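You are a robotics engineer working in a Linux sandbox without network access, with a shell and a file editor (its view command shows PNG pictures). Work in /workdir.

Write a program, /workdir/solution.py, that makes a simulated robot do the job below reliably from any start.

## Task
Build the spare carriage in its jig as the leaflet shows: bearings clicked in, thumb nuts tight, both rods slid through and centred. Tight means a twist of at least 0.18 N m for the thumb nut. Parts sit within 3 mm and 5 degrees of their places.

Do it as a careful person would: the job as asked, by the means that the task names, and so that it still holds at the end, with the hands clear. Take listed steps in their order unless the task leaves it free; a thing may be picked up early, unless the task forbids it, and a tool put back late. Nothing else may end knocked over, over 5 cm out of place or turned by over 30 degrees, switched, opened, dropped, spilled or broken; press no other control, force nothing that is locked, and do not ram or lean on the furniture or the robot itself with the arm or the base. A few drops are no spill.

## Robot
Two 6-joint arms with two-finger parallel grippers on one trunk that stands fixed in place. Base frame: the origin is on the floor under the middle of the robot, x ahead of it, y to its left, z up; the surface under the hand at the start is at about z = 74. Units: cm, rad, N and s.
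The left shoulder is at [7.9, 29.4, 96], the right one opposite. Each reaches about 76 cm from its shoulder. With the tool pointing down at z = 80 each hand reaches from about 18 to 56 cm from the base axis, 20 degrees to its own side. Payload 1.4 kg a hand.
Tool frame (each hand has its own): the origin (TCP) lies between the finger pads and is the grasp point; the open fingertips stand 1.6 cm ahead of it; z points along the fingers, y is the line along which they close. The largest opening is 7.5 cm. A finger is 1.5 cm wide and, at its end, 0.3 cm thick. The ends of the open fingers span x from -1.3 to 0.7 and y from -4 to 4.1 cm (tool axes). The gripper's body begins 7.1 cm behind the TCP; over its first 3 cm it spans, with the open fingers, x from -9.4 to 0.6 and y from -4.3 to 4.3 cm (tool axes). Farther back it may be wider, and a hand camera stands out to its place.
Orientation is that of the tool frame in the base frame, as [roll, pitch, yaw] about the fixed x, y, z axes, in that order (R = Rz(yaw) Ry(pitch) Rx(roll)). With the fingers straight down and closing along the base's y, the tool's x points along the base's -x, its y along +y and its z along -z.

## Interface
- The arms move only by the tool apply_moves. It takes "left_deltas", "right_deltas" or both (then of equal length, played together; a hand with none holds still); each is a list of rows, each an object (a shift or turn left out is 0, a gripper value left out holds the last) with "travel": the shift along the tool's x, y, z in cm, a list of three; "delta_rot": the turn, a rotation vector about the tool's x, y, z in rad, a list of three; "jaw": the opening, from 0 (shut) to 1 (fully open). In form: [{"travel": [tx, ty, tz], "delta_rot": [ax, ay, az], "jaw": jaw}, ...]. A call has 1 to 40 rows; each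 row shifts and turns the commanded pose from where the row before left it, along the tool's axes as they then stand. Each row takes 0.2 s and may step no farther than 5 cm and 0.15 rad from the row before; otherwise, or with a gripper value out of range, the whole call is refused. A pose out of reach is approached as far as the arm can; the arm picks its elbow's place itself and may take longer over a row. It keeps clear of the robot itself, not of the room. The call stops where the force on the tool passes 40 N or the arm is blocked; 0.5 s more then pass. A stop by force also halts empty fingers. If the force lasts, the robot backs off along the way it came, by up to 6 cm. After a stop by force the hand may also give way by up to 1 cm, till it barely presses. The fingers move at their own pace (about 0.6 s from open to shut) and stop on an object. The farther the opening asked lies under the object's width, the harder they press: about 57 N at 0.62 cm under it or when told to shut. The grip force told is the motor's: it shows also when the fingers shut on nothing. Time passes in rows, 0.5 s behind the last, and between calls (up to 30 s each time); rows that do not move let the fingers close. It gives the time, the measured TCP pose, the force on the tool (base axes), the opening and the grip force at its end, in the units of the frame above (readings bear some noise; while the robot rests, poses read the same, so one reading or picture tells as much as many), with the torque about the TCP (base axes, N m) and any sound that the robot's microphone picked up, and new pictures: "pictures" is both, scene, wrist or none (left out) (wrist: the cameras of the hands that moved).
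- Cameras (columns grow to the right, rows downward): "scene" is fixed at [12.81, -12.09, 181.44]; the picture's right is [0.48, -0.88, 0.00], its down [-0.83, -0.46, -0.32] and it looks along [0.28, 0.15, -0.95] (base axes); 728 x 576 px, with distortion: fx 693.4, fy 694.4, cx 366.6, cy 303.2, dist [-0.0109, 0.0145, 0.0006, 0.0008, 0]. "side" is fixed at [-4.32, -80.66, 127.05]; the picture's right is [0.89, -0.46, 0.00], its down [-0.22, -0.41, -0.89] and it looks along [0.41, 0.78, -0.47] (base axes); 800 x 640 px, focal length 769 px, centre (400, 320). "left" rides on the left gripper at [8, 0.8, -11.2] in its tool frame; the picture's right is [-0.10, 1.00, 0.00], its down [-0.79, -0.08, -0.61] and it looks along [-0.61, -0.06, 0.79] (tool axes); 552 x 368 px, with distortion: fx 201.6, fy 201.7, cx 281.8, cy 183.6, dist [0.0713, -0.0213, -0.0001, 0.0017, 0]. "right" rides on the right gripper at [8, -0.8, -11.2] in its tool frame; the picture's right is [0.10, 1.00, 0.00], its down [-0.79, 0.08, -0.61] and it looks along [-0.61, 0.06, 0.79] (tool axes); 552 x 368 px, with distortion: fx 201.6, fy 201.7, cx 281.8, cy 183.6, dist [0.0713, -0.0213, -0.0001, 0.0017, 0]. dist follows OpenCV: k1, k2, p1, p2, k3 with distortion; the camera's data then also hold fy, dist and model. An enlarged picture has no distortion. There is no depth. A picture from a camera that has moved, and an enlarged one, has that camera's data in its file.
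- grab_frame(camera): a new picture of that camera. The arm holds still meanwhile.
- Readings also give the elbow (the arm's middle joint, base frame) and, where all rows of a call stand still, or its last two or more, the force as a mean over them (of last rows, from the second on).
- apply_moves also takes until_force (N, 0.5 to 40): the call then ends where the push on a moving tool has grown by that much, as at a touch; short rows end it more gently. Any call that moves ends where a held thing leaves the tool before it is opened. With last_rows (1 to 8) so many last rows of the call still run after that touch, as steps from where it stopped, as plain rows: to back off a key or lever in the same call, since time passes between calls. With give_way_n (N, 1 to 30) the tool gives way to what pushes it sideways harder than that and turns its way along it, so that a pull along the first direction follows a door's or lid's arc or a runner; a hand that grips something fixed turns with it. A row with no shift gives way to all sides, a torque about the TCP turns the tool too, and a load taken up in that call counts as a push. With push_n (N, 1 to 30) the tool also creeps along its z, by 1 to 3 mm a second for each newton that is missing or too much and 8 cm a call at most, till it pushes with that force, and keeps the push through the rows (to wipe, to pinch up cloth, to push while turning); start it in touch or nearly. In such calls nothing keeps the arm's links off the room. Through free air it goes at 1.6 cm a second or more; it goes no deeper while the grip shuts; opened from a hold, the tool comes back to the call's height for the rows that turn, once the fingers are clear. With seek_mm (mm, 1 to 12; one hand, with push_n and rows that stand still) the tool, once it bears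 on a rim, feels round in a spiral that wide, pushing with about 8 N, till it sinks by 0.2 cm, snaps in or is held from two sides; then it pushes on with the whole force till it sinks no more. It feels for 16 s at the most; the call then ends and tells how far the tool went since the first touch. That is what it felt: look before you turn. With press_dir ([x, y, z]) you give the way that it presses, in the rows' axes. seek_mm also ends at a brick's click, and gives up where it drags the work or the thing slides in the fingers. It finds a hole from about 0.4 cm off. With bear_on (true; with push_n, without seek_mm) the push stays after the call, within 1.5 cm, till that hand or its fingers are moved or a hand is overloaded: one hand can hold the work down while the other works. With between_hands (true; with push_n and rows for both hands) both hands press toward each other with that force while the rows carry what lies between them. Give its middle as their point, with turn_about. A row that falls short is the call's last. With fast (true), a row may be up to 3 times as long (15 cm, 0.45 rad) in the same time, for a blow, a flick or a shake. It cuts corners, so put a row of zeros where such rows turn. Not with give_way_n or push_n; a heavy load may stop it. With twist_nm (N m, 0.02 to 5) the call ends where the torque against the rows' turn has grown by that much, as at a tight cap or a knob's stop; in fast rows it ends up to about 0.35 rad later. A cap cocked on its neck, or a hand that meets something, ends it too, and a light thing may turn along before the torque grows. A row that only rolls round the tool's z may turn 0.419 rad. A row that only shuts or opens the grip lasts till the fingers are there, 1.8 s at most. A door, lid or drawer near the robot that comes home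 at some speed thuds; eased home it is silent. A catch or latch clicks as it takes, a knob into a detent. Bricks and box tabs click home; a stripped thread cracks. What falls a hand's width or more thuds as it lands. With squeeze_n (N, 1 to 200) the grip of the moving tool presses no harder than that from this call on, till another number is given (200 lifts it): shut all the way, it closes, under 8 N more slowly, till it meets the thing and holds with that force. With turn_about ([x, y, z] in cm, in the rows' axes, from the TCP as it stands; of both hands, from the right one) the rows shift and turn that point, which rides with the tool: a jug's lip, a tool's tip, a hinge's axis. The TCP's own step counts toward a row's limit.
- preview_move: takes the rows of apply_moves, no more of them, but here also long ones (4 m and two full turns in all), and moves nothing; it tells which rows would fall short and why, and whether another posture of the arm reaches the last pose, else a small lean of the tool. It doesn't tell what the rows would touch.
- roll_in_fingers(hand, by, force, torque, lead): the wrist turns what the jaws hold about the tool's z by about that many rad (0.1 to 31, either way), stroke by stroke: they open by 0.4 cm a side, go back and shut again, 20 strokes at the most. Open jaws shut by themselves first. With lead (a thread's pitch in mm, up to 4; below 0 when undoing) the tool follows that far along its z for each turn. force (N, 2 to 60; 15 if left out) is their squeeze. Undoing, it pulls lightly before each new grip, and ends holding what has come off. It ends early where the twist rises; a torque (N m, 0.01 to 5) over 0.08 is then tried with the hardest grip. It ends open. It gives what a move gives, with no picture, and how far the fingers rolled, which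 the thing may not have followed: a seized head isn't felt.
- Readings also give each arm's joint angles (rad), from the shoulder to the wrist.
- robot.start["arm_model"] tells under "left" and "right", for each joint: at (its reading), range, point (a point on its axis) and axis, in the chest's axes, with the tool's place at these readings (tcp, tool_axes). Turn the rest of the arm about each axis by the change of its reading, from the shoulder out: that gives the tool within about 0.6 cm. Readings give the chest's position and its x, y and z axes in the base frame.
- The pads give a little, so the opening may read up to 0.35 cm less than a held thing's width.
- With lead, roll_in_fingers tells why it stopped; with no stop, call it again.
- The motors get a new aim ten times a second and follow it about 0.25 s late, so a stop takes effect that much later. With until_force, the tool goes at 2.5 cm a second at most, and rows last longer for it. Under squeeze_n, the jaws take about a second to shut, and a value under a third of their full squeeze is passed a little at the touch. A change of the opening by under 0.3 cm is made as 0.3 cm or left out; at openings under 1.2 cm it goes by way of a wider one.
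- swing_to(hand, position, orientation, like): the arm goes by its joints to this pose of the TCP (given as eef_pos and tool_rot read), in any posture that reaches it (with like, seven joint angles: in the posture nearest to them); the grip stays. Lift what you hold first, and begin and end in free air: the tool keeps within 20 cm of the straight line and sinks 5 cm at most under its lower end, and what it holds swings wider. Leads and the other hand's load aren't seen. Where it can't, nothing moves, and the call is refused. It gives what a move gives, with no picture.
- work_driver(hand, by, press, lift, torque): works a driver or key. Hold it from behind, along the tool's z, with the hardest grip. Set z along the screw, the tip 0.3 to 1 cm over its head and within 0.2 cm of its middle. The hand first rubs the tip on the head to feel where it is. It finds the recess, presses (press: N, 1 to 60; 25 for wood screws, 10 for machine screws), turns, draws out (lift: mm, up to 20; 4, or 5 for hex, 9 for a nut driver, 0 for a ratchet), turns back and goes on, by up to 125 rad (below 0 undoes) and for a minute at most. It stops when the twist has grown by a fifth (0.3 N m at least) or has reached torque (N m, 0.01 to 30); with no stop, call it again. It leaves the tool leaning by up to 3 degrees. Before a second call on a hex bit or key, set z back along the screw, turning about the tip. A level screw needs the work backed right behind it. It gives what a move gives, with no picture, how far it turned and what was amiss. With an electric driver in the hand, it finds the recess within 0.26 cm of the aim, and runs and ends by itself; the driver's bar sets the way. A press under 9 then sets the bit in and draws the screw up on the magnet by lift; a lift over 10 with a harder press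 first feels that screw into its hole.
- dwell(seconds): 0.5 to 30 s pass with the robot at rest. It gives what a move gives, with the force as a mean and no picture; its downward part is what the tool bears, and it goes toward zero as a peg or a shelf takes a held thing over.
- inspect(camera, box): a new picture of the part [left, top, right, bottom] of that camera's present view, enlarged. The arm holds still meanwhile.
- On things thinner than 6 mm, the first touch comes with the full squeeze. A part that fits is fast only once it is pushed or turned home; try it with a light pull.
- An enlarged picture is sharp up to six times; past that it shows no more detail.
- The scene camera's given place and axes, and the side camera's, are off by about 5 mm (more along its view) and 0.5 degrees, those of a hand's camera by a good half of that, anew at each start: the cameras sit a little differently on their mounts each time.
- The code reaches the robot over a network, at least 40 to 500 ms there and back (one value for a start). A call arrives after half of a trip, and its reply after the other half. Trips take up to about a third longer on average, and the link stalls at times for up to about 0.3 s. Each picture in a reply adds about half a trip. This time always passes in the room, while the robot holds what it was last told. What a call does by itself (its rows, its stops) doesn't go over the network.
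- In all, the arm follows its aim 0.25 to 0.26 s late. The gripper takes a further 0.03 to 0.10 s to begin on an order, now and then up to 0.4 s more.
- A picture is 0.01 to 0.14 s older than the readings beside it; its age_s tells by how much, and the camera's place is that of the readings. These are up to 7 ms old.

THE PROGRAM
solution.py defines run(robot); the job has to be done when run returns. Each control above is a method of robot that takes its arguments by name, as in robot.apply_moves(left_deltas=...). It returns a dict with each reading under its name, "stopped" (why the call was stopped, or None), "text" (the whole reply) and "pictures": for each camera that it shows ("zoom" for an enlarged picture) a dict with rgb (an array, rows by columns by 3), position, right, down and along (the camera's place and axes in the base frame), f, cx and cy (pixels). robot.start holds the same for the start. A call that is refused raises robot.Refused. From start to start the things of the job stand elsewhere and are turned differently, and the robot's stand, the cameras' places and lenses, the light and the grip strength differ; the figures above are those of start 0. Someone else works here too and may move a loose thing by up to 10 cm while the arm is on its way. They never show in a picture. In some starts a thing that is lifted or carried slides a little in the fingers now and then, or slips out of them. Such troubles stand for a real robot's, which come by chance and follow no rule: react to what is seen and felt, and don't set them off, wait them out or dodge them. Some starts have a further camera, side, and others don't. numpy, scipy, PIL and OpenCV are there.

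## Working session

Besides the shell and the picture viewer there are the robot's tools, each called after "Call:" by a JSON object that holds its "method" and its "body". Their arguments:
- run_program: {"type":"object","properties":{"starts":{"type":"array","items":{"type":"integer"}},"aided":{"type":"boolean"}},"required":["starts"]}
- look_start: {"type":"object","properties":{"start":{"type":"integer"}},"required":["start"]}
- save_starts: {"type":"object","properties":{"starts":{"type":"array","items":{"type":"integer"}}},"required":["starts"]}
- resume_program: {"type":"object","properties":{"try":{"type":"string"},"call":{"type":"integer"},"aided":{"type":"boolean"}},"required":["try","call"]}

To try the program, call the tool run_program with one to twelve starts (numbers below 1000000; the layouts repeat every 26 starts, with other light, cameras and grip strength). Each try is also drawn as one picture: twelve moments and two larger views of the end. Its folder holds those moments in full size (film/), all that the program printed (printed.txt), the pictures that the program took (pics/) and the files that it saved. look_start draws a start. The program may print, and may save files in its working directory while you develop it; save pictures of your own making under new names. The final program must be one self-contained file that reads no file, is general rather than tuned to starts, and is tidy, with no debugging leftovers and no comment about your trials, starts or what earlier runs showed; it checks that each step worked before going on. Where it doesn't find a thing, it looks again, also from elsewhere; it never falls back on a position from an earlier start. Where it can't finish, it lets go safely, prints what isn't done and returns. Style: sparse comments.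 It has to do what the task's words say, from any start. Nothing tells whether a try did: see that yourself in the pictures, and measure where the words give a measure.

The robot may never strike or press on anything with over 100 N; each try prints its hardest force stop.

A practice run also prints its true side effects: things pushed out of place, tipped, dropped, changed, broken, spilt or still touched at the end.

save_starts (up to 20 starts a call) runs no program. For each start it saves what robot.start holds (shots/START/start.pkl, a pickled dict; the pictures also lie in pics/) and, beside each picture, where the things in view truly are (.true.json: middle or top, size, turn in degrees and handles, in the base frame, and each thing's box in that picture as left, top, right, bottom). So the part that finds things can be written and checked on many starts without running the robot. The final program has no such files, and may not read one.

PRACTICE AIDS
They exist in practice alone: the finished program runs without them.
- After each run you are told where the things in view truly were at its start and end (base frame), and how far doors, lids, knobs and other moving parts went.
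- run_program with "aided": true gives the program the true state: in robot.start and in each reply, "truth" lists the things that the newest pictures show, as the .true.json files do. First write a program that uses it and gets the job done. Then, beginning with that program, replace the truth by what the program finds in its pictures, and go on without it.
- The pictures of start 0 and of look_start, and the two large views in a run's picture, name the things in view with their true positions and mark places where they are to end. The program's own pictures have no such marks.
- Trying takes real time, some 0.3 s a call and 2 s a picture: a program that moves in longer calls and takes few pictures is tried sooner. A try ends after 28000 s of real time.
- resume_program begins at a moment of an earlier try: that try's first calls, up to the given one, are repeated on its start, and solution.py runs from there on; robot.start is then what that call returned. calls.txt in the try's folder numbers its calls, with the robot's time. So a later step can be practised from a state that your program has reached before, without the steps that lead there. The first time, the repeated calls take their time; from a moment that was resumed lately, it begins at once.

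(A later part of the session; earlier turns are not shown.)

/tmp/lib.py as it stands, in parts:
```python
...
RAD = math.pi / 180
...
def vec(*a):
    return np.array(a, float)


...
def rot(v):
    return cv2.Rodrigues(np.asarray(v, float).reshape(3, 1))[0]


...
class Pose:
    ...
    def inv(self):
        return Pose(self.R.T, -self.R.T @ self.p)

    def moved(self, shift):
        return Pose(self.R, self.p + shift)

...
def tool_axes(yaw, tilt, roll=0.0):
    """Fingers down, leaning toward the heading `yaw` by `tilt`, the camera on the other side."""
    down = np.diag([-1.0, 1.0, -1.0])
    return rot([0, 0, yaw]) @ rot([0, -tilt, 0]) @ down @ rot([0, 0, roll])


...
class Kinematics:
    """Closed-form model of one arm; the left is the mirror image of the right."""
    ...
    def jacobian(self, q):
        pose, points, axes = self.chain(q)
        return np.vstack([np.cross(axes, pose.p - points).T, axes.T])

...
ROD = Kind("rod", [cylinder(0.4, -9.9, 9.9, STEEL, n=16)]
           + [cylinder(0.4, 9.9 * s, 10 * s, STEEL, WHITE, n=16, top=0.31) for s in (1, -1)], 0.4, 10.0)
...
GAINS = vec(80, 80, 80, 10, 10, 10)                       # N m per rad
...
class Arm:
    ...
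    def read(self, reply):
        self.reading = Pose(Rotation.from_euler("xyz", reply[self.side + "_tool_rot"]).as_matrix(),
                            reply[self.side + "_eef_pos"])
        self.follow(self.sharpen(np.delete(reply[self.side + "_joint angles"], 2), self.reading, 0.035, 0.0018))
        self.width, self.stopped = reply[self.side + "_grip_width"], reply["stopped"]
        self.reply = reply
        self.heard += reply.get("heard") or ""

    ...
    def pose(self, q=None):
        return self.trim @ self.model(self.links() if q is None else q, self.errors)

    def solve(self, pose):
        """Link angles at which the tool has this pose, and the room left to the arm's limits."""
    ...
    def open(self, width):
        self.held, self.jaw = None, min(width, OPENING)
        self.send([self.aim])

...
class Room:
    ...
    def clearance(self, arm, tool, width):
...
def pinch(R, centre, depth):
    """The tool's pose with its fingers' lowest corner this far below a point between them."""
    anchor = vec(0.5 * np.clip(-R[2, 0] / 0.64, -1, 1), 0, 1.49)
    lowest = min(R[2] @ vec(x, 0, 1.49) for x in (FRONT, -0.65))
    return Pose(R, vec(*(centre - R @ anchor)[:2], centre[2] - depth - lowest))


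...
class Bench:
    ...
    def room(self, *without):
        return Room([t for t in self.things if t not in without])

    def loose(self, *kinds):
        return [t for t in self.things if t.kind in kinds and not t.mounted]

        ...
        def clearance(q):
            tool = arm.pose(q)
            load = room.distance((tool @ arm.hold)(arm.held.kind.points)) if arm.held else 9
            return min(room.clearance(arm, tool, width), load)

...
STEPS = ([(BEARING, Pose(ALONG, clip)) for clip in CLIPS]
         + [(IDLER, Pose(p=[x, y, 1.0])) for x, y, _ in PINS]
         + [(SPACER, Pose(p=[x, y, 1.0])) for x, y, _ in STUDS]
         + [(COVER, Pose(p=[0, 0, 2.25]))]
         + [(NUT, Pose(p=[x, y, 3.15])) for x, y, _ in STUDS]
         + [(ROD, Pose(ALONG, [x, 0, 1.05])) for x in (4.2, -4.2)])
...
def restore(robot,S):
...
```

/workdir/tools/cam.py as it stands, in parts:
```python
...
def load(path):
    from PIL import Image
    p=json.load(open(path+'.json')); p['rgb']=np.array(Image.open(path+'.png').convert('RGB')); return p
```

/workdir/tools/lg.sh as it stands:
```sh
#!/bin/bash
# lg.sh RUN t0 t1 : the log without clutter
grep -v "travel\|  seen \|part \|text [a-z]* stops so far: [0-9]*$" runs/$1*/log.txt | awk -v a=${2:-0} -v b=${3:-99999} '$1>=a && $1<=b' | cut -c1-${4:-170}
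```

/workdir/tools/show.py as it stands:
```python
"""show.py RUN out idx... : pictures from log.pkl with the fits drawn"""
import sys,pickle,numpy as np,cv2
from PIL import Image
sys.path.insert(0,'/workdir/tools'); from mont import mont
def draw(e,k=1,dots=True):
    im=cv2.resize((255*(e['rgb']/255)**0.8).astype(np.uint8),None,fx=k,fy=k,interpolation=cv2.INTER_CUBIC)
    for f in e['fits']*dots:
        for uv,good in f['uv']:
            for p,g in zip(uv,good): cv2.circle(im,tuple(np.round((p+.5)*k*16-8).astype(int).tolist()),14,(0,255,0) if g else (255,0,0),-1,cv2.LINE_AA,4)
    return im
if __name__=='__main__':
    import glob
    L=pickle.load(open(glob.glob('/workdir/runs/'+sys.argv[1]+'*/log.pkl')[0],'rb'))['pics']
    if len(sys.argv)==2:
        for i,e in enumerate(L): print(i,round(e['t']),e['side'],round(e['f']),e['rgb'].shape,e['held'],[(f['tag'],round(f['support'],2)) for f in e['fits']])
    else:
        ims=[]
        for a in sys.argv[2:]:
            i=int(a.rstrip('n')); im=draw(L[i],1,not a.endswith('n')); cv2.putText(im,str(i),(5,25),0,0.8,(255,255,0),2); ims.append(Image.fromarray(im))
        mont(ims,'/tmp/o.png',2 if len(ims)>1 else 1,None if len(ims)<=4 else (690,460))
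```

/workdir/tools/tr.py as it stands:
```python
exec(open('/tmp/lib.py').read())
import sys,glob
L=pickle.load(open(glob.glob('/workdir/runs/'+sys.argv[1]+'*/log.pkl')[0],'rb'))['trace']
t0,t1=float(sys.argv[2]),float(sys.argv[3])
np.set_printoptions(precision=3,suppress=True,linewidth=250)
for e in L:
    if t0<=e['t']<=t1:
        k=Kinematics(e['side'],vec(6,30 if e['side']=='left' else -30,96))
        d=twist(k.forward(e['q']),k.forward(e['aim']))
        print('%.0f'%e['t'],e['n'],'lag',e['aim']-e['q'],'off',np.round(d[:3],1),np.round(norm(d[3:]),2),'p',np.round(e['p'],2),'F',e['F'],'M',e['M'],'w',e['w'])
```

```bash
cd /workdir; tools/lg.sh 021_start3125 488 560 170 | grep -v text; python tools/tr.py 021_start3125 494 525 | cut -c1-200; python tools/show.py 021_start3125 2>&1 | awk '$2>=490 && $2<=520' | head; cat tools/show2.py
```

```text
   488 c238 lined [-0.02  0.03 -0.01]
   491 c239 entering (0, 0) [ 0.08 -0.    0.37]
   494 c240 turn -0.90 False did [-0.    0.   -0.89] at [-0.03 -0.02 -0.12] [-0.04, -0.04, 0.17] 2.50
   499 c243 CHECKPOINT let go call 243
   499 c243 strokes right 15.00 109.93 -50.07
   515 c247 sight right doubt 0.12 sup 0.90 501 [-1.    0.4   0.11 -0.13  0.09  0.24]
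   518 c249 SETBACK stopped in row 4 (right hand): the force on the tool passed its limit at 40 N (the readings are from after the stop); the commanded pose is now the me
   524 c254 SETBACK stopped in row 3 (right hand): the force on the tool passed its limit at 40 N (the readings are from after the stop); the commanded pose is now the me
   532 c259 SETBACK stopped in row 3 (right hand): the force on the tool passed its limit at 40 N (the readings are from after the stop); the commanded pose is now the me
   539 c264 SETBACK stopped in row 3 (right hand): the force on the tool passed its limit at 40 N (the readings are from after the stop); the commanded pose is now the me
   547 c268 CHECKPOINT let go call 268
   547 c268 strokes right 25.00 99.93 -40.07
   551 c270 sight right doubt 0.07 sup 0.90 408 [ 0.17 -0.07  0.14 -0.07 -0.42 -0.5 ]
   554 c272 seen at nut [0.96 0.19 0.91] 98 [-0.04 -0.05  0.65  0.44  0.91  1.1 ]
   560 c276 regrip [0.13 0.08 0.31] 2.47
496 3 lag [-0.002  0.002  0.001 -0.     0.    -0.   ] off [ 0.   0.1 -0.2] 0.0 p [52.91 -2.2  81.2 ] F [2.0, -1.0, 1.3] M [0.05, 0.02, 0.02] w 2.5
497 1 lag [-0.002  0.002  0.001  0.    -0.    -0.001] off [ 0.   0.2 -0.2] 0.0 p [52.91 -2.2  81.2 ] F [-3.7, 1.4, 0.3] M [-0.03, -0.06, -0.01] w 3.39
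499 7 lag [-0.001 -0.044 -0.02   0.02   0.001  0.001] off [ 0.4 -0.2  3. ] 0.04 p [52.8  -2.13 84.34] F [0.3, -0.3, -3.2] M [-0.06, -0.06, -0.01] w 3.39
506 27 lag [-0.009 -0.02   0.016  0.013  0.015  0.014] off [-0.9 -0.1  0.2] 0.03 p [25.91 48.02 98.31] F [3.5, 1.5, 1.0] M [0.01, -0.12, -0.09] w 3.39
515 36 lag [ 0.008  0.022 -0.025  0.133 -0.012 -0.013] off [-2.9 -0.8 -0.9] 0.13 p [55.32 -1.78 84.99] F [-14.2, -6.3, -3.1] M [0.26, -0.68, -0.09] w 3.82
518 4 lag [ 0.004  0.058 -0.212  0.266  0.025  0.024] off [-2.3 -1.7  2.4] 0.12 p [51.02 -1.44 77.79] F [10.1, 6.1, -2.3] M [-0.15, 0.08, -0.01] w 3.82
523 3 lag [-0.001  0.041 -0.048  0.096  0.005  0.001] off [-1.6 -1.1 -0.9] 0.09 p [51.47 -0.99 78.55] F [-11.0, -6.9, 0.0] M [0.25, -0.37, 0.0] w 3.82
524 3 lag [-0.     0.048 -0.138  0.129  0.     0.001] off [-0.6 -0.4  1. ] 0.04 p [51.01 -1.31 77.63] F [9.7, 5.9, 1.6] M [-0.1, 0.22, 0.04] w 3.82
77 515 right 329 (372, 552, 3) None [('sight', 0.9)]
import sys,pickle,glob,numpy as np,cv2
from PIL import Image
sys.path.insert(0,'/workdir/tools'); from mont import mont; from show import draw
ims=[];C={}
for a in sys.argv[1:]:
    r,a=a.split(':')
    if r not in C: C[r]=pickle.load(open(glob.glob('/workdir/runs/*'+r+'*/log.pkl')[-1] if '_' in r else sorted(glob.glob('/workdir/runs/*start'+r+'/log.pkl'))[-1],'rb'))['pics']
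    i=int(a.rstrip('n')); im=draw(C[r][i],1,not a.endswith('n')); cv2.putText(im,r+':'+str(i),(5,25),0,0.7,(255,255,0),2); ims.append(Image.fromarray(im))
mont(ims,'/tmp/o.png',2 if len(ims)<=4 else 3,None if len(ims)<=4 else (500,337))
```

```bash
cd /workdir; python - <<'P'
import pickle,numpy as np
np.set_printoptions(precision=3,suppress=True,linewidth=200)
L=pickle.load(open('runs/021_start3125/log.pkl','rb'))['trace']
for e in L:
    if 505<e['t']<566: print('%.0f'%e['t'],e['side'],e['n'],e['q'],e['aim'],e['p'].round(1),e['F'])
P
grep -n "^24[3-9]\|^250" runs/021_start3125/calls.txt | cut -c1-200; python - <<'P'
import pickle
s=pickle.load(open('/workdir/shots/0/start.pkl','rb')); print(s['arm_model']['right']['range'])
P
```

```text
506 left 27 [-0.648  0.088  1.705  1.236  1.571 -0.051] [-0.657  0.068  1.721  1.249  1.587 -0.037] [25.9 48.  98.3] [3.5, 1.5, 1.0]
515 right 36 [ 0.482  1.19   0.461  1.266  1.256 -1.429] [ 0.49   1.212  0.436  1.399  1.244 -1.441] [55.3 -1.8 85. ] [-14.2, -6.3, -3.1]
518 right 4 [ 0.547  1.308  0.492  1.264  1.305 -1.381] [ 0.551  1.366  0.28   1.53   1.33  -1.357] [51.  -1.4 77.8] [10.1, 6.1, -2.3]
523 right 3 [ 0.549  1.3    0.467  1.266  1.3   -1.381] [ 0.548  1.341  0.419  1.361  1.305 -1.38 ] [51.5 -1.  78.6] [-11.0, -6.9, 0.0]
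524 right 3 [ 0.549  1.302  0.505  1.251  1.3   -1.381] [ 0.549  1.35   0.366  1.38   1.301 -1.38 ] [51.  -1.3 77.6] [9.7, 5.9, 1.6]
530 right 3 [ 0.55   1.295  0.478  1.264  1.3   -1.381] [ 0.55   1.349  0.391  1.364  1.301 -1.38 ] [51.3 -1.  78.5] [-17.2, -10.5, -1.0]
532 right 3 [ 0.55   1.312  0.501  1.26   1.301 -1.381] [ 0.549  1.341  0.386  1.374  1.301 -1.38 ] [50.8 -1.4 77.3] [6.6, 4.1, -0.6]
537 right 3 [ 0.549  1.283  0.473  1.267  1.3   -1.381] [ 0.55   1.325  0.416  1.332  1.302 -1.38 ] [51.5 -0.9 79.3] [-14.7, -8.3, -0.3]
539 right 3 [ 0.55   1.299  0.499  1.248  1.3   -1.381] [ 0.549  1.336  0.367  1.384  1.3   -1.38 ] [51.2 -1.1 78.1] [4.6, 0.9, 1.8]
544 right 3 [ 0.549  1.301  0.478  1.249  1.298 -1.381] [ 0.549  1.338  0.432  1.341  1.301 -1.38 ] [51.5 -0.9 78.2] [-23.2, -13.4, 0.4]
547 right 3 [ 0.549  1.309  0.49   1.258  1.3   -1.381] [ 0.548  1.344  0.392  1.356  1.299 -1.38 ] [51.1 -1.2 77.8] [1.6, 1.2, -1.5]
551 right 15 [ 0.42   1.045  0.733  1.075  1.089 -1.274] [ 0.414  1.147  0.555  1.213  1.085 -1.265] [54.3 -2.6 85.3] [-11.8, -4.1, -1.6]
554 right 6 [ 0.427  0.997  0.951  0.944  1.1   -1.279] [ 0.435  0.992  0.894  1.013  1.12  -1.294] [53.3 -3.  82.1] [10.9, 3.5, -0.4]
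556 right 3 [ 0.42   0.999  0.959  0.938  1.098 -1.283] [ 0.414  1.05   0.91   1.016  1.125 -1.295] [53.3 -3.  81.9] [-6.8, -2.2, 2.5]
557 right 2 [ 0.422  1.013  0.962  0.937  1.105 -1.281] [ 0.421  1.056  0.91   1.01   1.129 -1.284] [53.2 -3.2 81.2] [-10.4, -3.4, -0.3]
559 right 2 [ 0.424  1.014  0.96   0.937  1.104 -1.281] [ 0.423  1.057  0.902  1.011  1.113 -1.282] [53.2 -3.2 81.2] [-9.1, -4.4, -0.9]
560 right 2 [ 0.422  1.014  0.96   0.932  1.103 -1.283] [ 0.423  1.057  0.902  1.011  1.113 -1.282] [53.3 -3.2 81.2] [-9.0, -2.8, 0.2]
243:243 499.1 s apply_moves
244:244 505.9 s apply_moves
245:245 507.0 s swing_to
246:246 515.2 s apply_moves
247:247 515.6 s inspect
248:248 517.6 s apply_moves
249:249 518.7 s swing_to
250:250 520.6 s dwell
[[-2.58309, 3.01942], [-1.53589, 2.05949], [0.0, 0.0], [0.03491, 3.05433], [-1.53589, 1.53589], [0.03491, 3.10669], [-2.05949, 2.05949]]
```

```bash
cd /workdir; cat runs/021_start3125/printed.txt | cut -c1-300; ls runs/021_start3125/film; tools/lg.sh 021_start3125 556 640 150 | head -20; grep fixtures runs/021_start3125/log.txt | cut -c1-300; python tools/show2.py 021_start3125:77n 021_start3125:78n
```

```text
done at 925 s
00_0s.png
01_47s.png
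02_76s.png
03_127s.png
04_163s.png
05_230s.png
06_287s.png
07_406s.png
08_506s.png
09_700s.png
10_822s.png
11_925s.png
   560 c276 regrip [0.13 0.08 0.31] 2.47
   566 c277 turn -2.44 False did [ 0.01 -0.01 -2.42] at [-0.06 -0.07 -0.12] [0.0, 0.17, 0.14] 2.46
   574 c281 seen at nut [0.27 0.45 0.88] 100 [-0.03 -0.13  0.43  0.69  0.55 -1.63]
   580 c284 regrip [-0.04 -0.15 -0.08] 2.48
   585 c285 turn -2.45 False did [ 0.01 -0.02 -2.43] at [ 0.15 -0.01 -0.12] [-0.08, 0.16, 0.12] 2.47
   594 c289 seen at nut [0.88 0.24 0.87] 94 [-0.01 -0.03  0.35  1.    0.54  1.79]
   600 c293 regrip [-0.1  -0.1   0.02] 2.42
   606 c294 turn -2.44 False did [ 0.01 -0.01 -2.42] at [ 0.11  0.05 -0.29] [-0.1, 0.2, 0.13] 2.42
   614 c298 seen at nut [0.92 0.27 0.24] 88 [ 0.01 -0.03  0.35  1.13  1.05 -0.41]
   619 c301 regrip [ 0.01 -0.12  0.07] 2.48
   625 c302 turn -2.45 False did [ 0.01 -0.01 -2.43] at [ 0.06 -0.05 -0.13] [-0.11, 0.27, 0.12] 2.48
   633 c306 seen at nut [0.91 0.22 0.92] 107 [ 0.04 -0.11  0.36  0.55  0.66 -1.07]
   640 c310 regrip [-0.08 -0.    0.12] 2.47
    90 c49 fixtures [('jig', 0.0, array([53.55, -7.54])), ('parts board', 0.84, array([53.  , 18.25])), ('cover rest', 0.87, array([39.5 ,  8.25])), ('rod rest', 0.8, array([ 50., -29.])), ('leaflet', 0.89, array([70. , -5.5]))]
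```

View /workdir/runs/021_start3125/film.png

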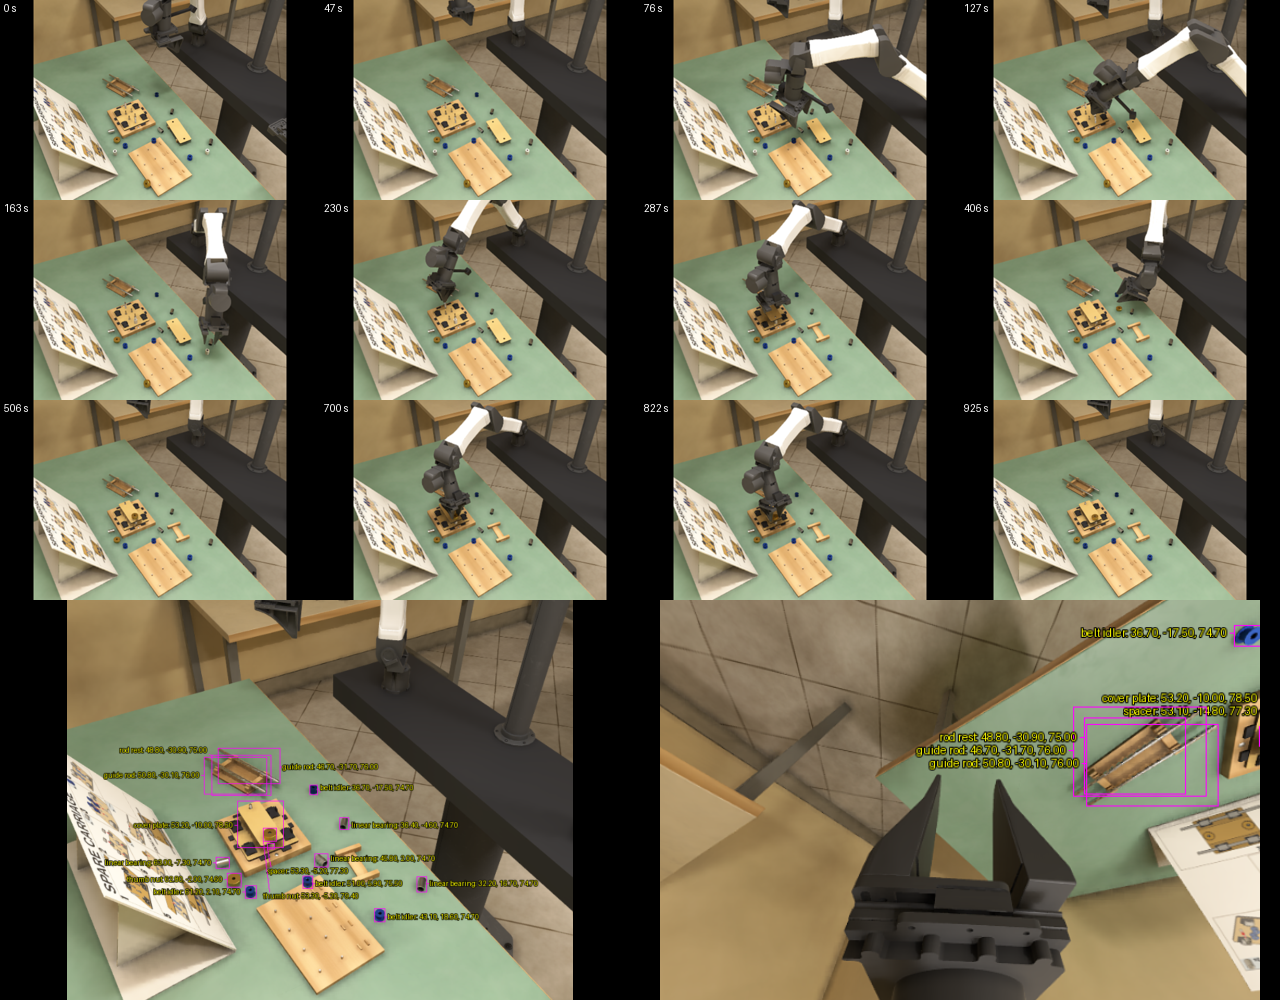

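```bash
cd /workdir; cat > tools/tq.py <<'P'
exec(open('/tmp/lib.py').read())
import sys,glob
np.set_printoptions(precision=3,suppress=True,linewidth=250)
def rows(d):
    for e in pickle.load(open(d+'/log.pkl','rb'))['trace']:
        k=Kinematics(e['side'],vec(6,30 if e['side']=='left' else -30,96)); J=k.jacobian(e['q'])
        e['tq']=-(J[:3].T@np.array(e['F'])/100+J[3:].T@np.array(e['M']))/GAINS; yield e
if __name__=='__main__':
  for e in rows(glob.glob('/workdir/runs/'+sys.argv[1]+'*')[0]):
    if float(sys.argv[2])<=e['t']<=float(sys.argv[3]): print('%.0f'%e['t'],e['n'],'q2 %.2f'%e['q'][2],'lag',e['aim']-e['q'],'tq',e['tq'])
P
python tools/tq.py 021_start3125 485 590
```

```text
486 2 q2 0.94 lag [ 0.001  0.031 -0.004 -0.001  0.02   0.001] tq [ 0.005 -0.002 -0.011 -0.084 -0.005  0.012]
487 2 q2 0.94 lag [ 0.     0.033 -0.005 -0.002  0.002 -0.   ] tq [ 0.    -0.001 -0.012 -0.097 -0.008  0.011]
488 2 q2 0.94 lag [-0.     0.034 -0.004 -0.002  0.002 -0.   ] tq [ 0.01   0.007 -0.005 -0.07  -0.026  0.015]
491 7 q2 0.96 lag [-0.01   0.038  0.02  -0.037 -0.017  0.002] tq [-0.007  0.046  0.027  0.047 -0.014  0.   ]
494 11 q2 1.04 lag [-0.01   0.053 -0.007  0.049 -0.017 -0.025] tq [-0.007  0.011 -0.02  -0.201  0.028 -0.034]
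496 3 q2 1.04 lag [-0.002  0.002  0.001 -0.     0.    -0.   ] tq [ 0.003  0.013  0.013  0.057 -0.009  0.004]
497 1 q2 1.04 lag [-0.002  0.002  0.001  0.    -0.    -0.001] tq [-0.008 -0.004 -0.011 -0.076  0.021 -0.007]
499 7 q2 0.95 lag [-0.001 -0.044 -0.02   0.02   0.001  0.001] tq [-0.001 -0.021 -0.011 -0.012 -0.004  0.002]
506 27 q2 1.70 lag [-0.009 -0.02   0.016  0.013  0.015  0.014] tq [-0.004  0.003  0.015  0.099  0.023  0.005]
515 36 q2 0.46 lag [ 0.008  0.022 -0.025  0.133 -0.012 -0.013] tq [-0.008 -0.032 -0.041 -0.316  0.007 -0.054]
518 4 q2 0.49 lag [ 0.004  0.058 -0.212  0.266  0.025  0.024] tq [ 0.001  0.009  0.026  0.273 -0.01   0.047]
523 3 q2 0.47 lag [-0.001  0.041 -0.048  0.096  0.005  0.001] tq [ 0.    -0.021 -0.032 -0.274 -0.    -0.044]
524 3 q2 0.50 lag [-0.     0.048 -0.138  0.129  0.     0.001] tq [0.    0.032 0.037 0.257 0.003 0.047]
530 3 q2 0.48 lag [-0.     0.053 -0.088  0.1    0.001  0.   ] tq [-0.001 -0.043 -0.058 -0.456  0.003 -0.078]
532 3 q2 0.50 lag [-0.     0.028 -0.115  0.114  0.     0.001] tq [-0.     0.011  0.019  0.169 -0.002  0.029]
537 3 q2 0.47 lag [ 0.     0.042 -0.056  0.066  0.002  0.001] tq [-0.005 -0.031 -0.046 -0.384  0.011 -0.066]
539 3 q2 0.50 lag [-0.001  0.037 -0.132  0.136  0.     0.001] tq [ 0.012  0.018  0.017  0.089 -0.029  0.011]
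544 3 q2 0.48 lag [ 0.     0.037 -0.046  0.092  0.003  0.001] tq [-0.005 -0.049 -0.073 -0.618  0.008 -0.107]
547 3 q2 0.49 lag [-0.001  0.035 -0.098  0.099 -0.001  0.001] tq [-0.001 -0.005  0.001  0.049 -0.002  0.01 ]
551 15 q2 0.73 lag [-0.006  0.102 -0.179  0.138 -0.005  0.01 ] tq [-0.014 -0.025 -0.041 -0.298  0.018 -0.049]
554 6 q2 0.95 lag [ 0.008 -0.005 -0.057  0.069  0.02  -0.015] tq [ 0.015  0.014  0.035  0.254 -0.029  0.036]
556 3 q2 0.96 lag [-0.006  0.051 -0.049  0.077  0.026 -0.013] tq [-0.009  0.004 -0.016 -0.164  0.038 -0.035]
557 2 q2 0.96 lag [-0.001  0.043 -0.052  0.074  0.024 -0.002] tq [-0.013 -0.021 -0.039 -0.26   0.034 -0.048]
559 2 q2 0.96 lag [-0.001  0.043 -0.058  0.074  0.009 -0.001] tq [-0.004 -0.024 -0.039 -0.247  0.004 -0.04 ]
560 2 q2 0.96 lag [ 0.001  0.043 -0.059  0.079  0.01   0.001] tq [-0.012 -0.015 -0.032 -0.222  0.027 -0.037]
566 23 q2 0.90 lag [ 0.005  0.065 -0.054  0.091  0.01   0.03 ] tq [ 0.009 -0.011 -0.041 -0.339 -0.017  0.074]
568 3 q2 0.91 lag [ 0.002  0.01  -0.014  0.016 -0.001  0.003] tq [-0.014  0.045  0.054  0.282  0.024 -0.05 ]
569 1 q2 0.92 lag [ 0.002  0.011 -0.02   0.044 -0.001  0.002] tq [-0.005  0.021  0.027  0.151  0.007 -0.023]
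574 23 q2 0.98 lag [-0.006  0.055 -0.084  0.114 -0.003 -0.015] tq [-0.018 -0.026 -0.047 -0.299  0.035 -0.062]
576 2 q2 0.96 lag [-0.007  0.049 -0.067  0.098  0.009 -0.013] tq [-0.014 -0.027 -0.051 -0.332  0.034 -0.067]
578 2 q2 0.96 lag [-0.007  0.051 -0.068  0.097  0.01  -0.002] tq [-0.012 -0.022 -0.043 -0.286  0.029 -0.051]
580 2 q2 0.95 lag [-0.007  0.047 -0.063  0.076  0.016 -0.004] tq [-0.016 -0.018 -0.043 -0.303  0.031 -0.056]
585 23 q2 0.88 lag [ 0.006  0.063 -0.049  0.088  0.005  0.03 ] tq [ 0.018 -0.012 -0.04  -0.332 -0.046  0.075]
587 3 q2 0.91 lag [ 0.003  0.017 -0.026  0.026 -0.003  0.004] tq [-0.01   0.046  0.053  0.264  0.004 -0.043]
588 1 q2 0.92 lag [ 0.001  0.018 -0.033  0.054 -0.002  0.005] tq [-0.     0.006  0.01   0.064  0.002 -0.008]
```

```bash
cd /workdir; cat > /tmp/q3.py <<'P'
import pickle,glob,numpy as np
np.set_printoptions(precision=2,suppress=True,linewidth=200)
for d in sorted(glob.glob('runs/021_*')+glob.glob('runs/017_*')):
    L=pickle.load(open(d+'/log.pkl','rb'))['trace']
    for side in ('left','right'):
        E=[e for e in L if e['side']==side]
        if not E: continue
        q=np.array([e['q'] for e in E]); lag=np.array([e['aim']-e['q'] for e in E]); ld=np.array([np.abs(e['load']).max() for e in E])
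        bad=(np.abs(lag[:,3])>0.065)&(ld<0.005)
        print(d[5:],side,len(E),'min aim2 %.2f'%min(e['aim'][2] for e in E),'max q3 %.2f'%q[:,3].max(),'n(q3>1.3)',(q[:,3]>1.3).sum(),'bad',bad.sum(),[int(E[i]['t']) for i in np.flatnonzero(bad)[:6]])
P
python /tmp/q3.py; grep -h "joints allow" -r runs/0[01]*/printed.txt runs/0[01]*/log.txt | cut -c1-330 | head -4
```

```text
017_start2002 left 218 min aim2 0.54 max q3 1.45 n(q3>1.3) 25 bad 0 []
017_start2002 right 741 min aim2 0.36 max q3 1.49 n(q3>1.3) 37 bad 3 [1706, 1708, 1817]
017_start2012 left 885 min aim2 0.34 max q3 1.43 n(q3>1.3) 5 bad 0 []
017_start2012 right 240 min aim2 0.22 max q3 1.41 n(q3>1.3) 3 bad 11 [2382, 2415, 2417, 2427, 2443, 2448]
021_start3120 left 34 min aim2 0.52 max q3 1.45 n(q3>1.3) 4 bad 0 []
021_start3120 right 275 min aim2 0.52 max q3 1.48 n(q3>1.3) 4 bad 0 []
021_start3121 left 23 min aim2 0.59 max q3 1.47 n(q3>1.3) 5 bad 0 []
021_start3121 right 246 min aim2 0.44 max q3 1.46 n(q3>1.3) 6 bad 0 []
021_start3122 left 10 min aim2 0.58 max q3 1.45 n(q3>1.3) 5 bad 0 []
021_start3122 right 295 min aim2 0.48 max q3 1.48 n(q3>1.3) 6 bad 0 []
021_start3123 left 223 min aim2 0.41 max q3 1.41 n(q3>1.3) 4 bad 0 []
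021_start3123 right 30 min aim2 0.60 max q3 1.46 n(q3>1.3) 4 bad 0 []
021_start3125 left 70 min aim2 0.53 max q3 1.45 n(q3>1.3) 4 bad 0 []
021_start3125 right 255 min aim2 0.28 max q3 1.37 n(q3>1.3) 3 bad 77 [515, 517, 523, 524, 530, 531]
021_start3126 left 119 min aim2 0.37 max q3 1.47 n(q3>1.3) 9 bad 0 []
021_start3126 right 326 min aim2 0.28 max q3 1.40 n(q3>1.3) 13 bad 4 [315, 317, 870, 873]
021_start3129 left 147 min aim2 0.47 max q3 1.48 n(q3>1.3) 5 bad 0 []
021_start3129 right 113 min aim2 0.35 max q3 1.44 n(q3>1.3) 5 bad 0 []
021_start3130 left 213 min aim2 0.66 max q3 1.42 n(q3>1.3) 4 bad 0 []
021_start3130 right 195 min aim2 0.40 max q3 1.43 n(q3>1.3) 3 bad 1 [606]
021_start3132 left 287 min aim2 0.42 max q3 1.51 n(q3>1.3) 51 bad 29 [631, 724, 725, 726, 727, 730]
021_start3132 right 157 min aim2 0.42 max q3 1.57 n(q3>1.3) 50 bad 4 [115, 334, 915, 1050]
021_start3136 left 481 min aim2 0.34 max q3 1.40 n(q3>1.3) 6 bad 17 [355, 360, 365, 370, 375, 380]
021_start3136 right 48 min aim2 0.68 max q3 1.42 n(q3>1.3) 6 bad 0 []
021_start3138 left 10 min aim2 0.53 max q3 1.48 n(q3>1.3) 4 bad 0 []
021_start3138 right 192 min aim2 0.46 max q3 1.49 n(q3>1.3) 5 bad 0 []
021_start3144 left 70 min aim2 0.58 max q3 1.48 n(q3>1.3) 8 bad 0 []
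021_start3144 right 145 min aim2 0.52 max q3 1.45 n(q3>1.3) 6 bad 0 []
right joints allow a turn about the tool's z of: [1.92, -2.269]
right joints allow a turn about the tool's z of: [1.745, -2.443]
     6 c5    text left left joints allow a turn about the tool's z of: [1.92, -2.269]
     9 c6    text right right joints allow a turn about the tool's z of: [1.571, -2.618]
```

```bash
cd /workdir; cat > /tmp/q4.py <<'P'
import pickle,glob,numpy as np,sys
np.set_printoptions(precision=3,suppress=True,linewidth=200)
for a in sys.argv[1:]:
    r,t0,t1=a.split(':'); print(r)
    for e in pickle.load(open(glob.glob('runs/'+r+'*')[0]+'/log.pkl','rb'))['trace']:
        if float(t0)<=e['t']<=float(t1): print('%.0f'%e['t'],e['side'][0],e['n'],e['q'].round(2),e['aim']-e['q'],e['p'].round(1),e['F'])
P
python /tmp/q4.py 021_start3132:108:122 021_start3132:328:340 021_start3136:335:372 021_start3126:305:318 021_start3126:864:874 021_start3130:598:607 017_start2002:1700:1712; python - <<'P'
import pickle,glob,numpy as np
np.set_printoptions(precision=2,suppress=True,linewidth=200)
R=[]
for d in sorted(glob.glob('/workdir/runs/021_*')+glob.glob('/workdir/runs/017_*')):
    for e in pickle.load(open(d+'/log.pkl','rb'))['trace']:
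        if e['q'][3]>1.15 and abs(e['q'][4]-1.57)>0.2 and abs(e['aim'][3]-e['q'][3])<0.04: R.append(np.r_[e['q'][2:],e['side']=='left'])
R=np.array(R); R=R[np.argsort(-R[:,1])]
print(R[(R[:,2]<1.37)][:14:2]); print(R[(R[:,2]>1.77)][:10:2])
P
```

```text
021_start3132
111 r 15 [0.34 0.11 1.78 1.38 1.55 0.17] [-0.009 -0.03   0.019  0.02  -0.015  0.008] [ 25.2 -23.5  96.8] [5.0, 1.8, 0.3]
115 r 16 [-0.08  1.01  0.38  1.45  1.61  0.06] [-0.005 -0.064  0.095 -0.078  0.02  -0.006] [ 54.8 -36.1  96.4] [7.1, -0.4, 2.0]
021_start3132
330 r 12 [0.59 0.47 1.29 1.47 1.57 0.33] [ 0.007  0.017 -0.02   0.018  0.019  0.011] [ 30.1 -12.   97.1] [-4.2, -4.4, -3.1]
334 r 13 [0.2  1.06 0.33 1.57 1.62 0.1 ] [-0.004 -0.075  0.085 -0.072  0.019 -0.01 ] [ 51.4 -22.2  95. ] [6.7, 1.8, 0.2]
021_start3136
336 l 7 [ 0.31  1.14  0.89  1.03  0.96 -1.25] [ 0.012  0.024 -0.021 -0.017  0.011  0.02 ] [53.9 10.8 78.1] [-13.6, 4.6, 0.8]
337 l 3 [ 0.31  1.14  0.89  1.03  0.96 -1.25] [ 0.002 -0.001  0.004 -0.003  0.001  0.002] [54.  10.8 78.1] [-0.2, 0.5, 0.8]
338 l 1 [ 0.31  1.14  0.89  1.03  0.96 -1.25] [ 0.002 -0.001  0.004 -0.003  0.001  0.002] [54.  10.8 78.1] [-3.0, 0.0, -0.2]
340 l 7 [ 0.31  1.08  0.83  1.14  0.96 -1.25] [-0.    -0.038 -0.028  0.027 -0.009  0.001] [54.  10.8 82.3] [3.3, -1.1, -4.8]
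343 l 8 [ 0.18  0.84  1.3   0.82  0.96 -1.39] [-0.006 -0.044  0.023 -0.027  0.013 -0.012] [54.  17.3 81.9] [10.6, -1.2, -1.6]
345 l 4 [ 0.19  0.86  1.35  0.75  0.94 -1.38] [ 0.006  0.033  0.001 -0.01  -0.023  0.011] [53.9 17.3 80.1] [0.0, 0.2, 3.0]
346 l 2 [ 0.19  0.86  1.35  0.74  0.95 -1.38] [ 0.001  0.034  0.    -0.016 -0.008  0.001] [54.1 17.2 80.1] [-0.2, 0.2, 2.6]
347 l 2 [ 0.19  0.87  1.35  0.74  0.94 -1.38] [ 0.001  0.03  -0.001  0.    -0.005  0.   ] [53.9 17.3 79.6] [-1.0, 0.2, 2.2]
348 l 6 [ 0.19  0.91  1.35  0.71  0.95 -1.38] [ 0.007  0.026  0.014 -0.015  0.023 -0.001] [53.9 17.2 77.9] [-0.1, 0.3, 3.1]
351 l 2 [ 0.19  0.91  1.35  0.71  0.96 -1.38] [ 0.006  0.021  0.013 -0.014  0.017 -0.001] [53.8 17.3 77.6] [-2.8, 1.0, 2.5]
356 l 23 [ 0.27  0.93  1.29  0.75  1.1  -1.26] [ 0.065  0.048 -0.021 -0.109 -0.11   0.056] [53.6 15.6 77.5] [-10.5, 13.3, 7.0]
361 l 21 [ 0.27  0.96  1.23  0.8   1.1  -1.25] [ 0.079  0.047 -0.019 -0.129 -0.159  0.068] [53.6 15.4 77.4] [-5.5, 15.8, 8.0]
365 l 21 [ 0.27  0.99  1.18  0.85  1.1  -1.25] [ 0.075  0.05  -0.026 -0.122 -0.171  0.066] [53.6 15.5 77.4] [-8.6, 16.7, 7.0]
370 l 22 [ 0.27  1.02  1.12  0.91  1.1  -1.25] [ 0.072  0.048 -0.02  -0.125 -0.18   0.062] [53.6 15.4 77.5] [-12.6, 16.0, 6.7]
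021_start3126
305 r 2 [ 0.16  1.25  0.63  1.2   1.05 -1.39] [ 0.007  0.004 -0.     0.009 -0.022  0.003] [ 57.8 -17.5  78.3] [-12.1, -1.3, -0.2]
306 r 2 [ 0.14  1.26  0.64  1.21  1.05 -1.39] [-0.005  0.031 -0.013  0.011  0.001  0.003] [ 57.4 -18.   77.9] [-2.2, -0.3, 0.3]
308 r 2 [ 0.16  1.31  0.54  1.25  1.05 -1.39] [ 0.006  0.047 -0.061  0.049  0.002  0.001] [ 57.6 -17.3  77.8] [-12.8, -2.0, 0.5]
309 r 2 [ 0.16  1.35  0.46  1.31  1.06 -1.39] [ 0.002  0.026 -0.019  0.028  0.031  0.004] [ 57.8 -17.4  78.1] [-8.6, -1.2, 1.7]
310 r 2 [ 0.16  1.37  0.38  1.35  1.09 -1.39] [ 0.    -0.027  0.06  -0.018  0.008  0.003] [ 58.1 -17.8  78.6] [-0.8, 0.4, -0.5]
311 r 2 [ 0.16  1.38  0.39  1.35  1.05 -1.39] [ 0.003  0.025 -0.011  0.03  -0.017  0.003] [ 57.7 -17.4  78. ] [-8.5, -0.2, 1.1]
314 r 9 [ 0.18  1.42  0.3   1.39  1.09 -1.34] [ 0.023  0.017 -0.015  0.014 -0.     0.018] [ 57.6 -16.8  77.9] [-2.5, -4.3, 1.0]
316 r 6 [ 0.1   1.47  0.33  1.39  1.03 -1.44] [-0.007  0.01  -0.046  0.11   0.007 -0.014] [ 57.1 -19.7  75.4] [-8.1, -0.3, -0.7]
317 r 6 [ 0.09  1.42  0.4   1.33  0.99 -1.43] [ 0.065  0.445 -0.122  0.204  0.095  0.064] [ 57.7 -19.3  75.6] [-8.3, -1.3, -1.7]
021_start3126
865 r 2 [ 0.2   0.77  1.59  0.59  0.97 -1.29] [-0.006 -0.001 -0.007 -0.014 -0.001  0.   ] [ 49.5 -15.   78. ] [-0.2, -0.7, -1.2]
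870 r 24 [ 0.34  0.8   1.52  0.57  1.05 -1.13] [ 0.024  0.042 -0.024 -0.071 -0.03   0.03 ] [ 49.5 -10.   78.2] [-9.7, -7.7, 5.7]
873 r 11 [ 0.36  0.82  1.49  0.58  1.05 -1.11] [ 0.02   0.039 -0.021 -0.069 -0.063  0.029] [49.5 -8.7 78.2] [-9.3, -7.5, 5.2]
021_start3130
600 r 13 [ 0.26  1.22  0.74  0.8   1.11 -1.28] [ 0.03   0.042 -0.038  0.014 -0.036  0.011] [ 63.9 -10.8  77.8] [-12.4, -7.5, 1.7]
602 r 5 [ 0.22  1.26  0.68  0.85  1.07 -1.34] [-0.002  0.013  0.002  0.012 -0.02  -0.016] [ 64.1 -12.2  77.4] [3.8, 1.1, 0.3]
603 r 2 [ 0.23  1.29  0.6   0.88  1.08 -1.34] [ 0.017  0.034 -0.025  0.045  0.    -0.004] [ 64.7 -11.9  77.8] [-13.3, -3.9, 1.2]
604 r 2 [ 0.24  1.29  0.57  0.94  1.08 -1.34] [ 0.008 -0.004 -0.001  0.007 -0.    -0.003] [ 64.1 -11.5  78.5] [-5.4, -2.6, -0.9]
605 r 2 [ 0.24  1.32  0.52  0.91  1.1  -1.34] [ 0.004  0.023  0.008  0.023  0.03  -0.002] [ 65.4 -11.5  78.4] [-13.1, -2.4, 1.1]
607 r 2 [ 0.24  1.32  0.57  0.92  1.11 -1.34] [ 0.021  0.001 -0.106  0.083 -0.    -0.003] [ 63.9 -12.1  76.4] [13.0, 1.7, -1.7]
017_start2002
1701 r 7 [0.45 0.78 1.2  0.76 1.77 0.43] [ 0.005 -0.061  0.065 -0.052  0.02   0.009] [ 52.3 -10.3  86.5] [9.3, 4.1, 0.8]
1705 r 10 [0.4  1.2  0.34 1.46 1.63 0.41] [-0.014 -0.043  0.132 -0.055 -0.024 -0.02 ] [ 52.1 -10.5  87.7] [-5.4, -1.9, 0.7]
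1707 r 11 [0.4  1.21 0.29 1.46 1.64 0.41] [ 0.036 -0.401  0.854 -0.655  0.118  0.026] [ 52.4 -10.4  88.4] [-2.9, -1.8, 1.0]
1708 r 6 [0.4  1.21 0.28 1.47 1.63 0.41] [-0.026 -0.062  0.19  -0.082 -0.047 -0.029] [ 52.7 -10.2  88.6] [-2.2, -1.1, 1.5]
[[ 1.27  1.41  1.03 -1.85  0.  ]
 [ 1.42  1.38  1.08 -1.69  0.  ]
 [ 0.38  1.35  1.09 -1.39  0.  ]
 [ 0.67  1.35  1.02 -1.47  1.  ]
 [ 0.46  1.31  1.06 -1.39  0.  ]
 [ 0.95  1.25  1.04 -1.67  0.  ]
 [ 1.02  1.25  0.98 -1.8   0.  ]]
[[0.44 1.32 2.25 1.35 1.  ]
 [0.37 1.28 2.22 1.36 1.  ]
 [0.41 1.26 2.17 1.28 1.  ]
 [0.44 1.26 2.24 1.36 1.  ]
 [0.53 1.25 1.8  0.55 1.  ]]
```

```bash
cd /workdir; grep -h "plan rod\|stage" runs/021_start31{20,21,22,26,29,30,36,44}/log.txt | cut -c1-150 | awk 'NR%2==0' | head -30; cat > /tmp/rp.py <<'P'
exec(open('/tmp/lib.py').read())
import sys,glob
for name in sys.argv[1:]:
    S=pickle.load(open(glob.glob('/workdir/runs/'+name+'*')[0]+'/states.pkl','rb'))
    for c in [c for c in S if S[c]['tag']=='rod']:
        job,_=restore(None,S[c]); k=sum(t.kind is ROD and t.mounted for t in job.things); place=job.jig@STEPS[13+k][1]
        rod=job.loose(ROD)[0]; room=job.room(rod); print(name,c,'place',place.p,'rod',rod.pose.p,rod.pose.R[:,2])
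        for arm in job.arms:
          for sgn in (1,-1):
            out=[]
            for lean in range(-48,49,8):
                axis=sgn*place.R[:,2]; R=rot(lean*RAD*axis)@tool_axes(math.atan2(axis[1],axis[0]),35*RAD); tool=pinch(R,place.p-2*axis,0.9); tool=tool.moved(R[:,1]*tool.inv()(place.p)[1])
                ts=[tool.moved(-b*axis) for b in (6.2,11,16.3)]
                q2=min(arm.solve(t)[0][2] for t in ts); sp=min(arm.solve(t)[1] for t in ts); cl=min(room.clearance(arm,t,1.45) for t in ts)
                if sp>0: out.append('%d:%.2f/%.1f'%(lean,q2,cl))
            print('  ',arm.side,sgn,' '.join(out))
P
python /tmp/rp.py 021_start3130 021_start3126
```

```text
   209 c143 plan rod [ 39.42 -32.9   76.  ] [-0.27  0.96  0.  ] right margin 1.00 merit 2.75 z [ 0.15 -0.55 -0.82] y [0.96 0.27 0.  ]
   517 c392 plan rod [ 35.51 -34.56  76.  ] [-0.27  0.96  0.  ] right margin 1.00 merit 2.75 z [ 0.15 -0.55 -0.82] y [0.96 0.27 0.  ]
   212 c127 plan rod [ 54.12 -42.66  76.  ] [-0.39  0.92  0.  ] right margin 1.00 merit 2.47 z [ 0.22 -0.53 -0.82] y [0.92 0.39 0.  ]
   525 c324 plan rod [ 50.14 -44.39  76.  ] [-0.39  0.92  0.  ] right margin 1.00 merit 2.74 z [ 0.22 -0.53 -0.82] y [0.92 0.39 0.  ]
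   226 c130 plan rod [ 44.45 -39.37  76.  ] [0.05 1.   0.  ] right margin 1.00 merit 2.66 z [-0.03 -0.57 -0.82] y [ 1.   -0.05  0.  ]
   454 c269 stage [ 46.56 -28.    75.81] [-0.    1.   -0.03]
   602 c356 plan rod [ 40.48 -39.39  76.  ] [0.08 1.   0.  ] right margin 1.00 merit 2.62 z [-0.05 -0.57 -0.82] y [ 1.   -0.08  0.  ]
   229 c137 plan rod [ 53.19 -21.98  76.  ] [0.1  0.99 0.  ] right margin 1.00 merit 2.69 z [ 0.06  0.57 -0.82] y [-0.99  0.1   0.  ]
   794 c591 plan rod [ 49.23 -21.54  76.  ] [0.1  0.99 0.  ] right margin 1.00 merit 2.78 z [ 0.06  0.57 -0.82] y [-0.99  0.1   0.  ]
    99 c61 stage [45.    4.1  75.72] [0.   0.95 0.3 ]
   305 c219 plan rod [ 47.38 -18.48  76.  ] [-0.12  0.99  0.  ] right margin 1.00 merit 2.42 z [-0.07  0.57 -0.82] y [-0.99 -0.12  0.  ]
   105 c64 stage [46.57  3.48 76.01] [0.03 1.   0.03]
   488 c357 plan rod [ 52.94 -21.2   76.  ] [-0.13  0.99  0.  ] right margin 1.00 merit 2.43 z [-0.08  0.57 -0.82] y [-0.99 -0.13  0.  ]
   210 c134 plan rod [ 36.81 -13.57  76.  ] [0.26 0.96 0.  ] left margin 1.00 merit 2.83 z [-0.15 -0.55 -0.82] y [ 0.96 -0.26  0.  ]
   638 c458 plan rod [ 32.46 -12.05  76.  ] [0.27 0.96 0.  ] left margin 1.00 merit 2.84 z [-0.15 -0.55 -0.82] y [ 0.96 -0.27  0.  ]
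   790 c595 plan rod [39.07 45.61 74.4 ] [ 0.87  0.5  -0.  ] left margin 1.00 merit 2.28 z [ 0.5   0.29 -0.82] y [-0.5   0.87  0.  ]
   808 c612 plan rod [39.36 45.84 74.4 ] [0.86 0.51 0.  ] left margin 1.00 merit 2.28 z [ 0.49  0.29 -0.82] y [-0.51  0.86  0.  ]
   826 c629 plan rod [40.43 46.86 74.4 ] [0.86 0.51 0.  ] left margin 1.00 merit 2.28 z [ 0.49  0.29 -0.82] y [-0.51  0.86  0.  ]
   845 c648 plan rod [40.98 47.48 74.4 ] [0.86 0.52 0.  ] left margin 1.00 merit 2.28 z [ 0.49  0.3  -0.82] y [-0.52  0.86  0.  ]
   862 c664 plan rod [41.64 47.84 74.4 ] [0.85 0.52 0.  ] left margin 1.00 merit 2.28 z [ 0.49  0.3  -0.82] y [-0.52  0.85  0.  ]
   955 c730 plan rod [41.25 47.75 74.4 ] [0.85 0.52 0.  ] left margin 1.00 merit 2.28 z [ 0.49  0.3  -0.82] y [-0.52  0.85  0.  ]
   194 c125 plan rod [ 41.38 -38.82  76.  ] [0.26 0.97 0.  ] right margin 1.00 merit 2.64 z [ 0.15  0.55 -0.82] y [-0.97  0.26  0.  ]
   410 c273 plan rod [ 37.17 -37.52  76.  ] [0.26 0.96 0.  ] right margin 1.00 merit 2.60 z [ 0.15  0.55 -0.82] y [-0.96  0.26  0.  ]
021_start3130 352 place [64.    6.46 77.35] rod [ 52.94 -21.52  76.  ] [-0.1   0.99  0.  ]
   right 1 -48:1.69/0.5 -40:1.56/0.5 -32:1.40/0.5 -24:1.19/0.5 -16:0.89/0.5
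   right -1 
   left 1 
   left -1 8:0.55/0.5 16:1.02/0.5 24:1.29/0.5 32:1.50/0.5 40:1.67/0.5 48:1.79/0.5
021_start3126 137 place [58.23  0.4  77.35] rod [ 53.19 -21.98  76.  ] [0.1  0.99 0.  ]
   right 1 -48:2.00/0.5 -40:1.90/0.5 -32:1.76/0.5 -24:1.59/0.5 -16:1.39/0.5 -8:1.14/0.5 0:0.79/0.6
   right -1 
   left 1 
   left -1 8:0.73/0.5 16:1.12/0.5 24:1.37/0.5 32:1.56/0.5 40:1.72/0.5 48:1.84/0.5
021_start3126 591 place [49.83  0.67 77.35] rod [ 49.23 -21.54  76.  ] [0.1  0.99 0.  ]
   right 1 -48:2.36/0.4 -40:2.28/0.5 -32:2.17/0.5 -24:2.03/0.5 -16:1.88/0.5 -8:1.71/0.5 0:1.51/0.6 8:1.29/0.5 16:1.00/0.5 24:0.53/0.5
   right -1 
   left 1 
   left -1 -8:0.98/0.5 0:1.28/0.6 8:1.51/0.5 16:1.70/0.5 24:1.87/0.5 32:2.02/0.5 40:2.14/0.5 48:2.23/0.5
```

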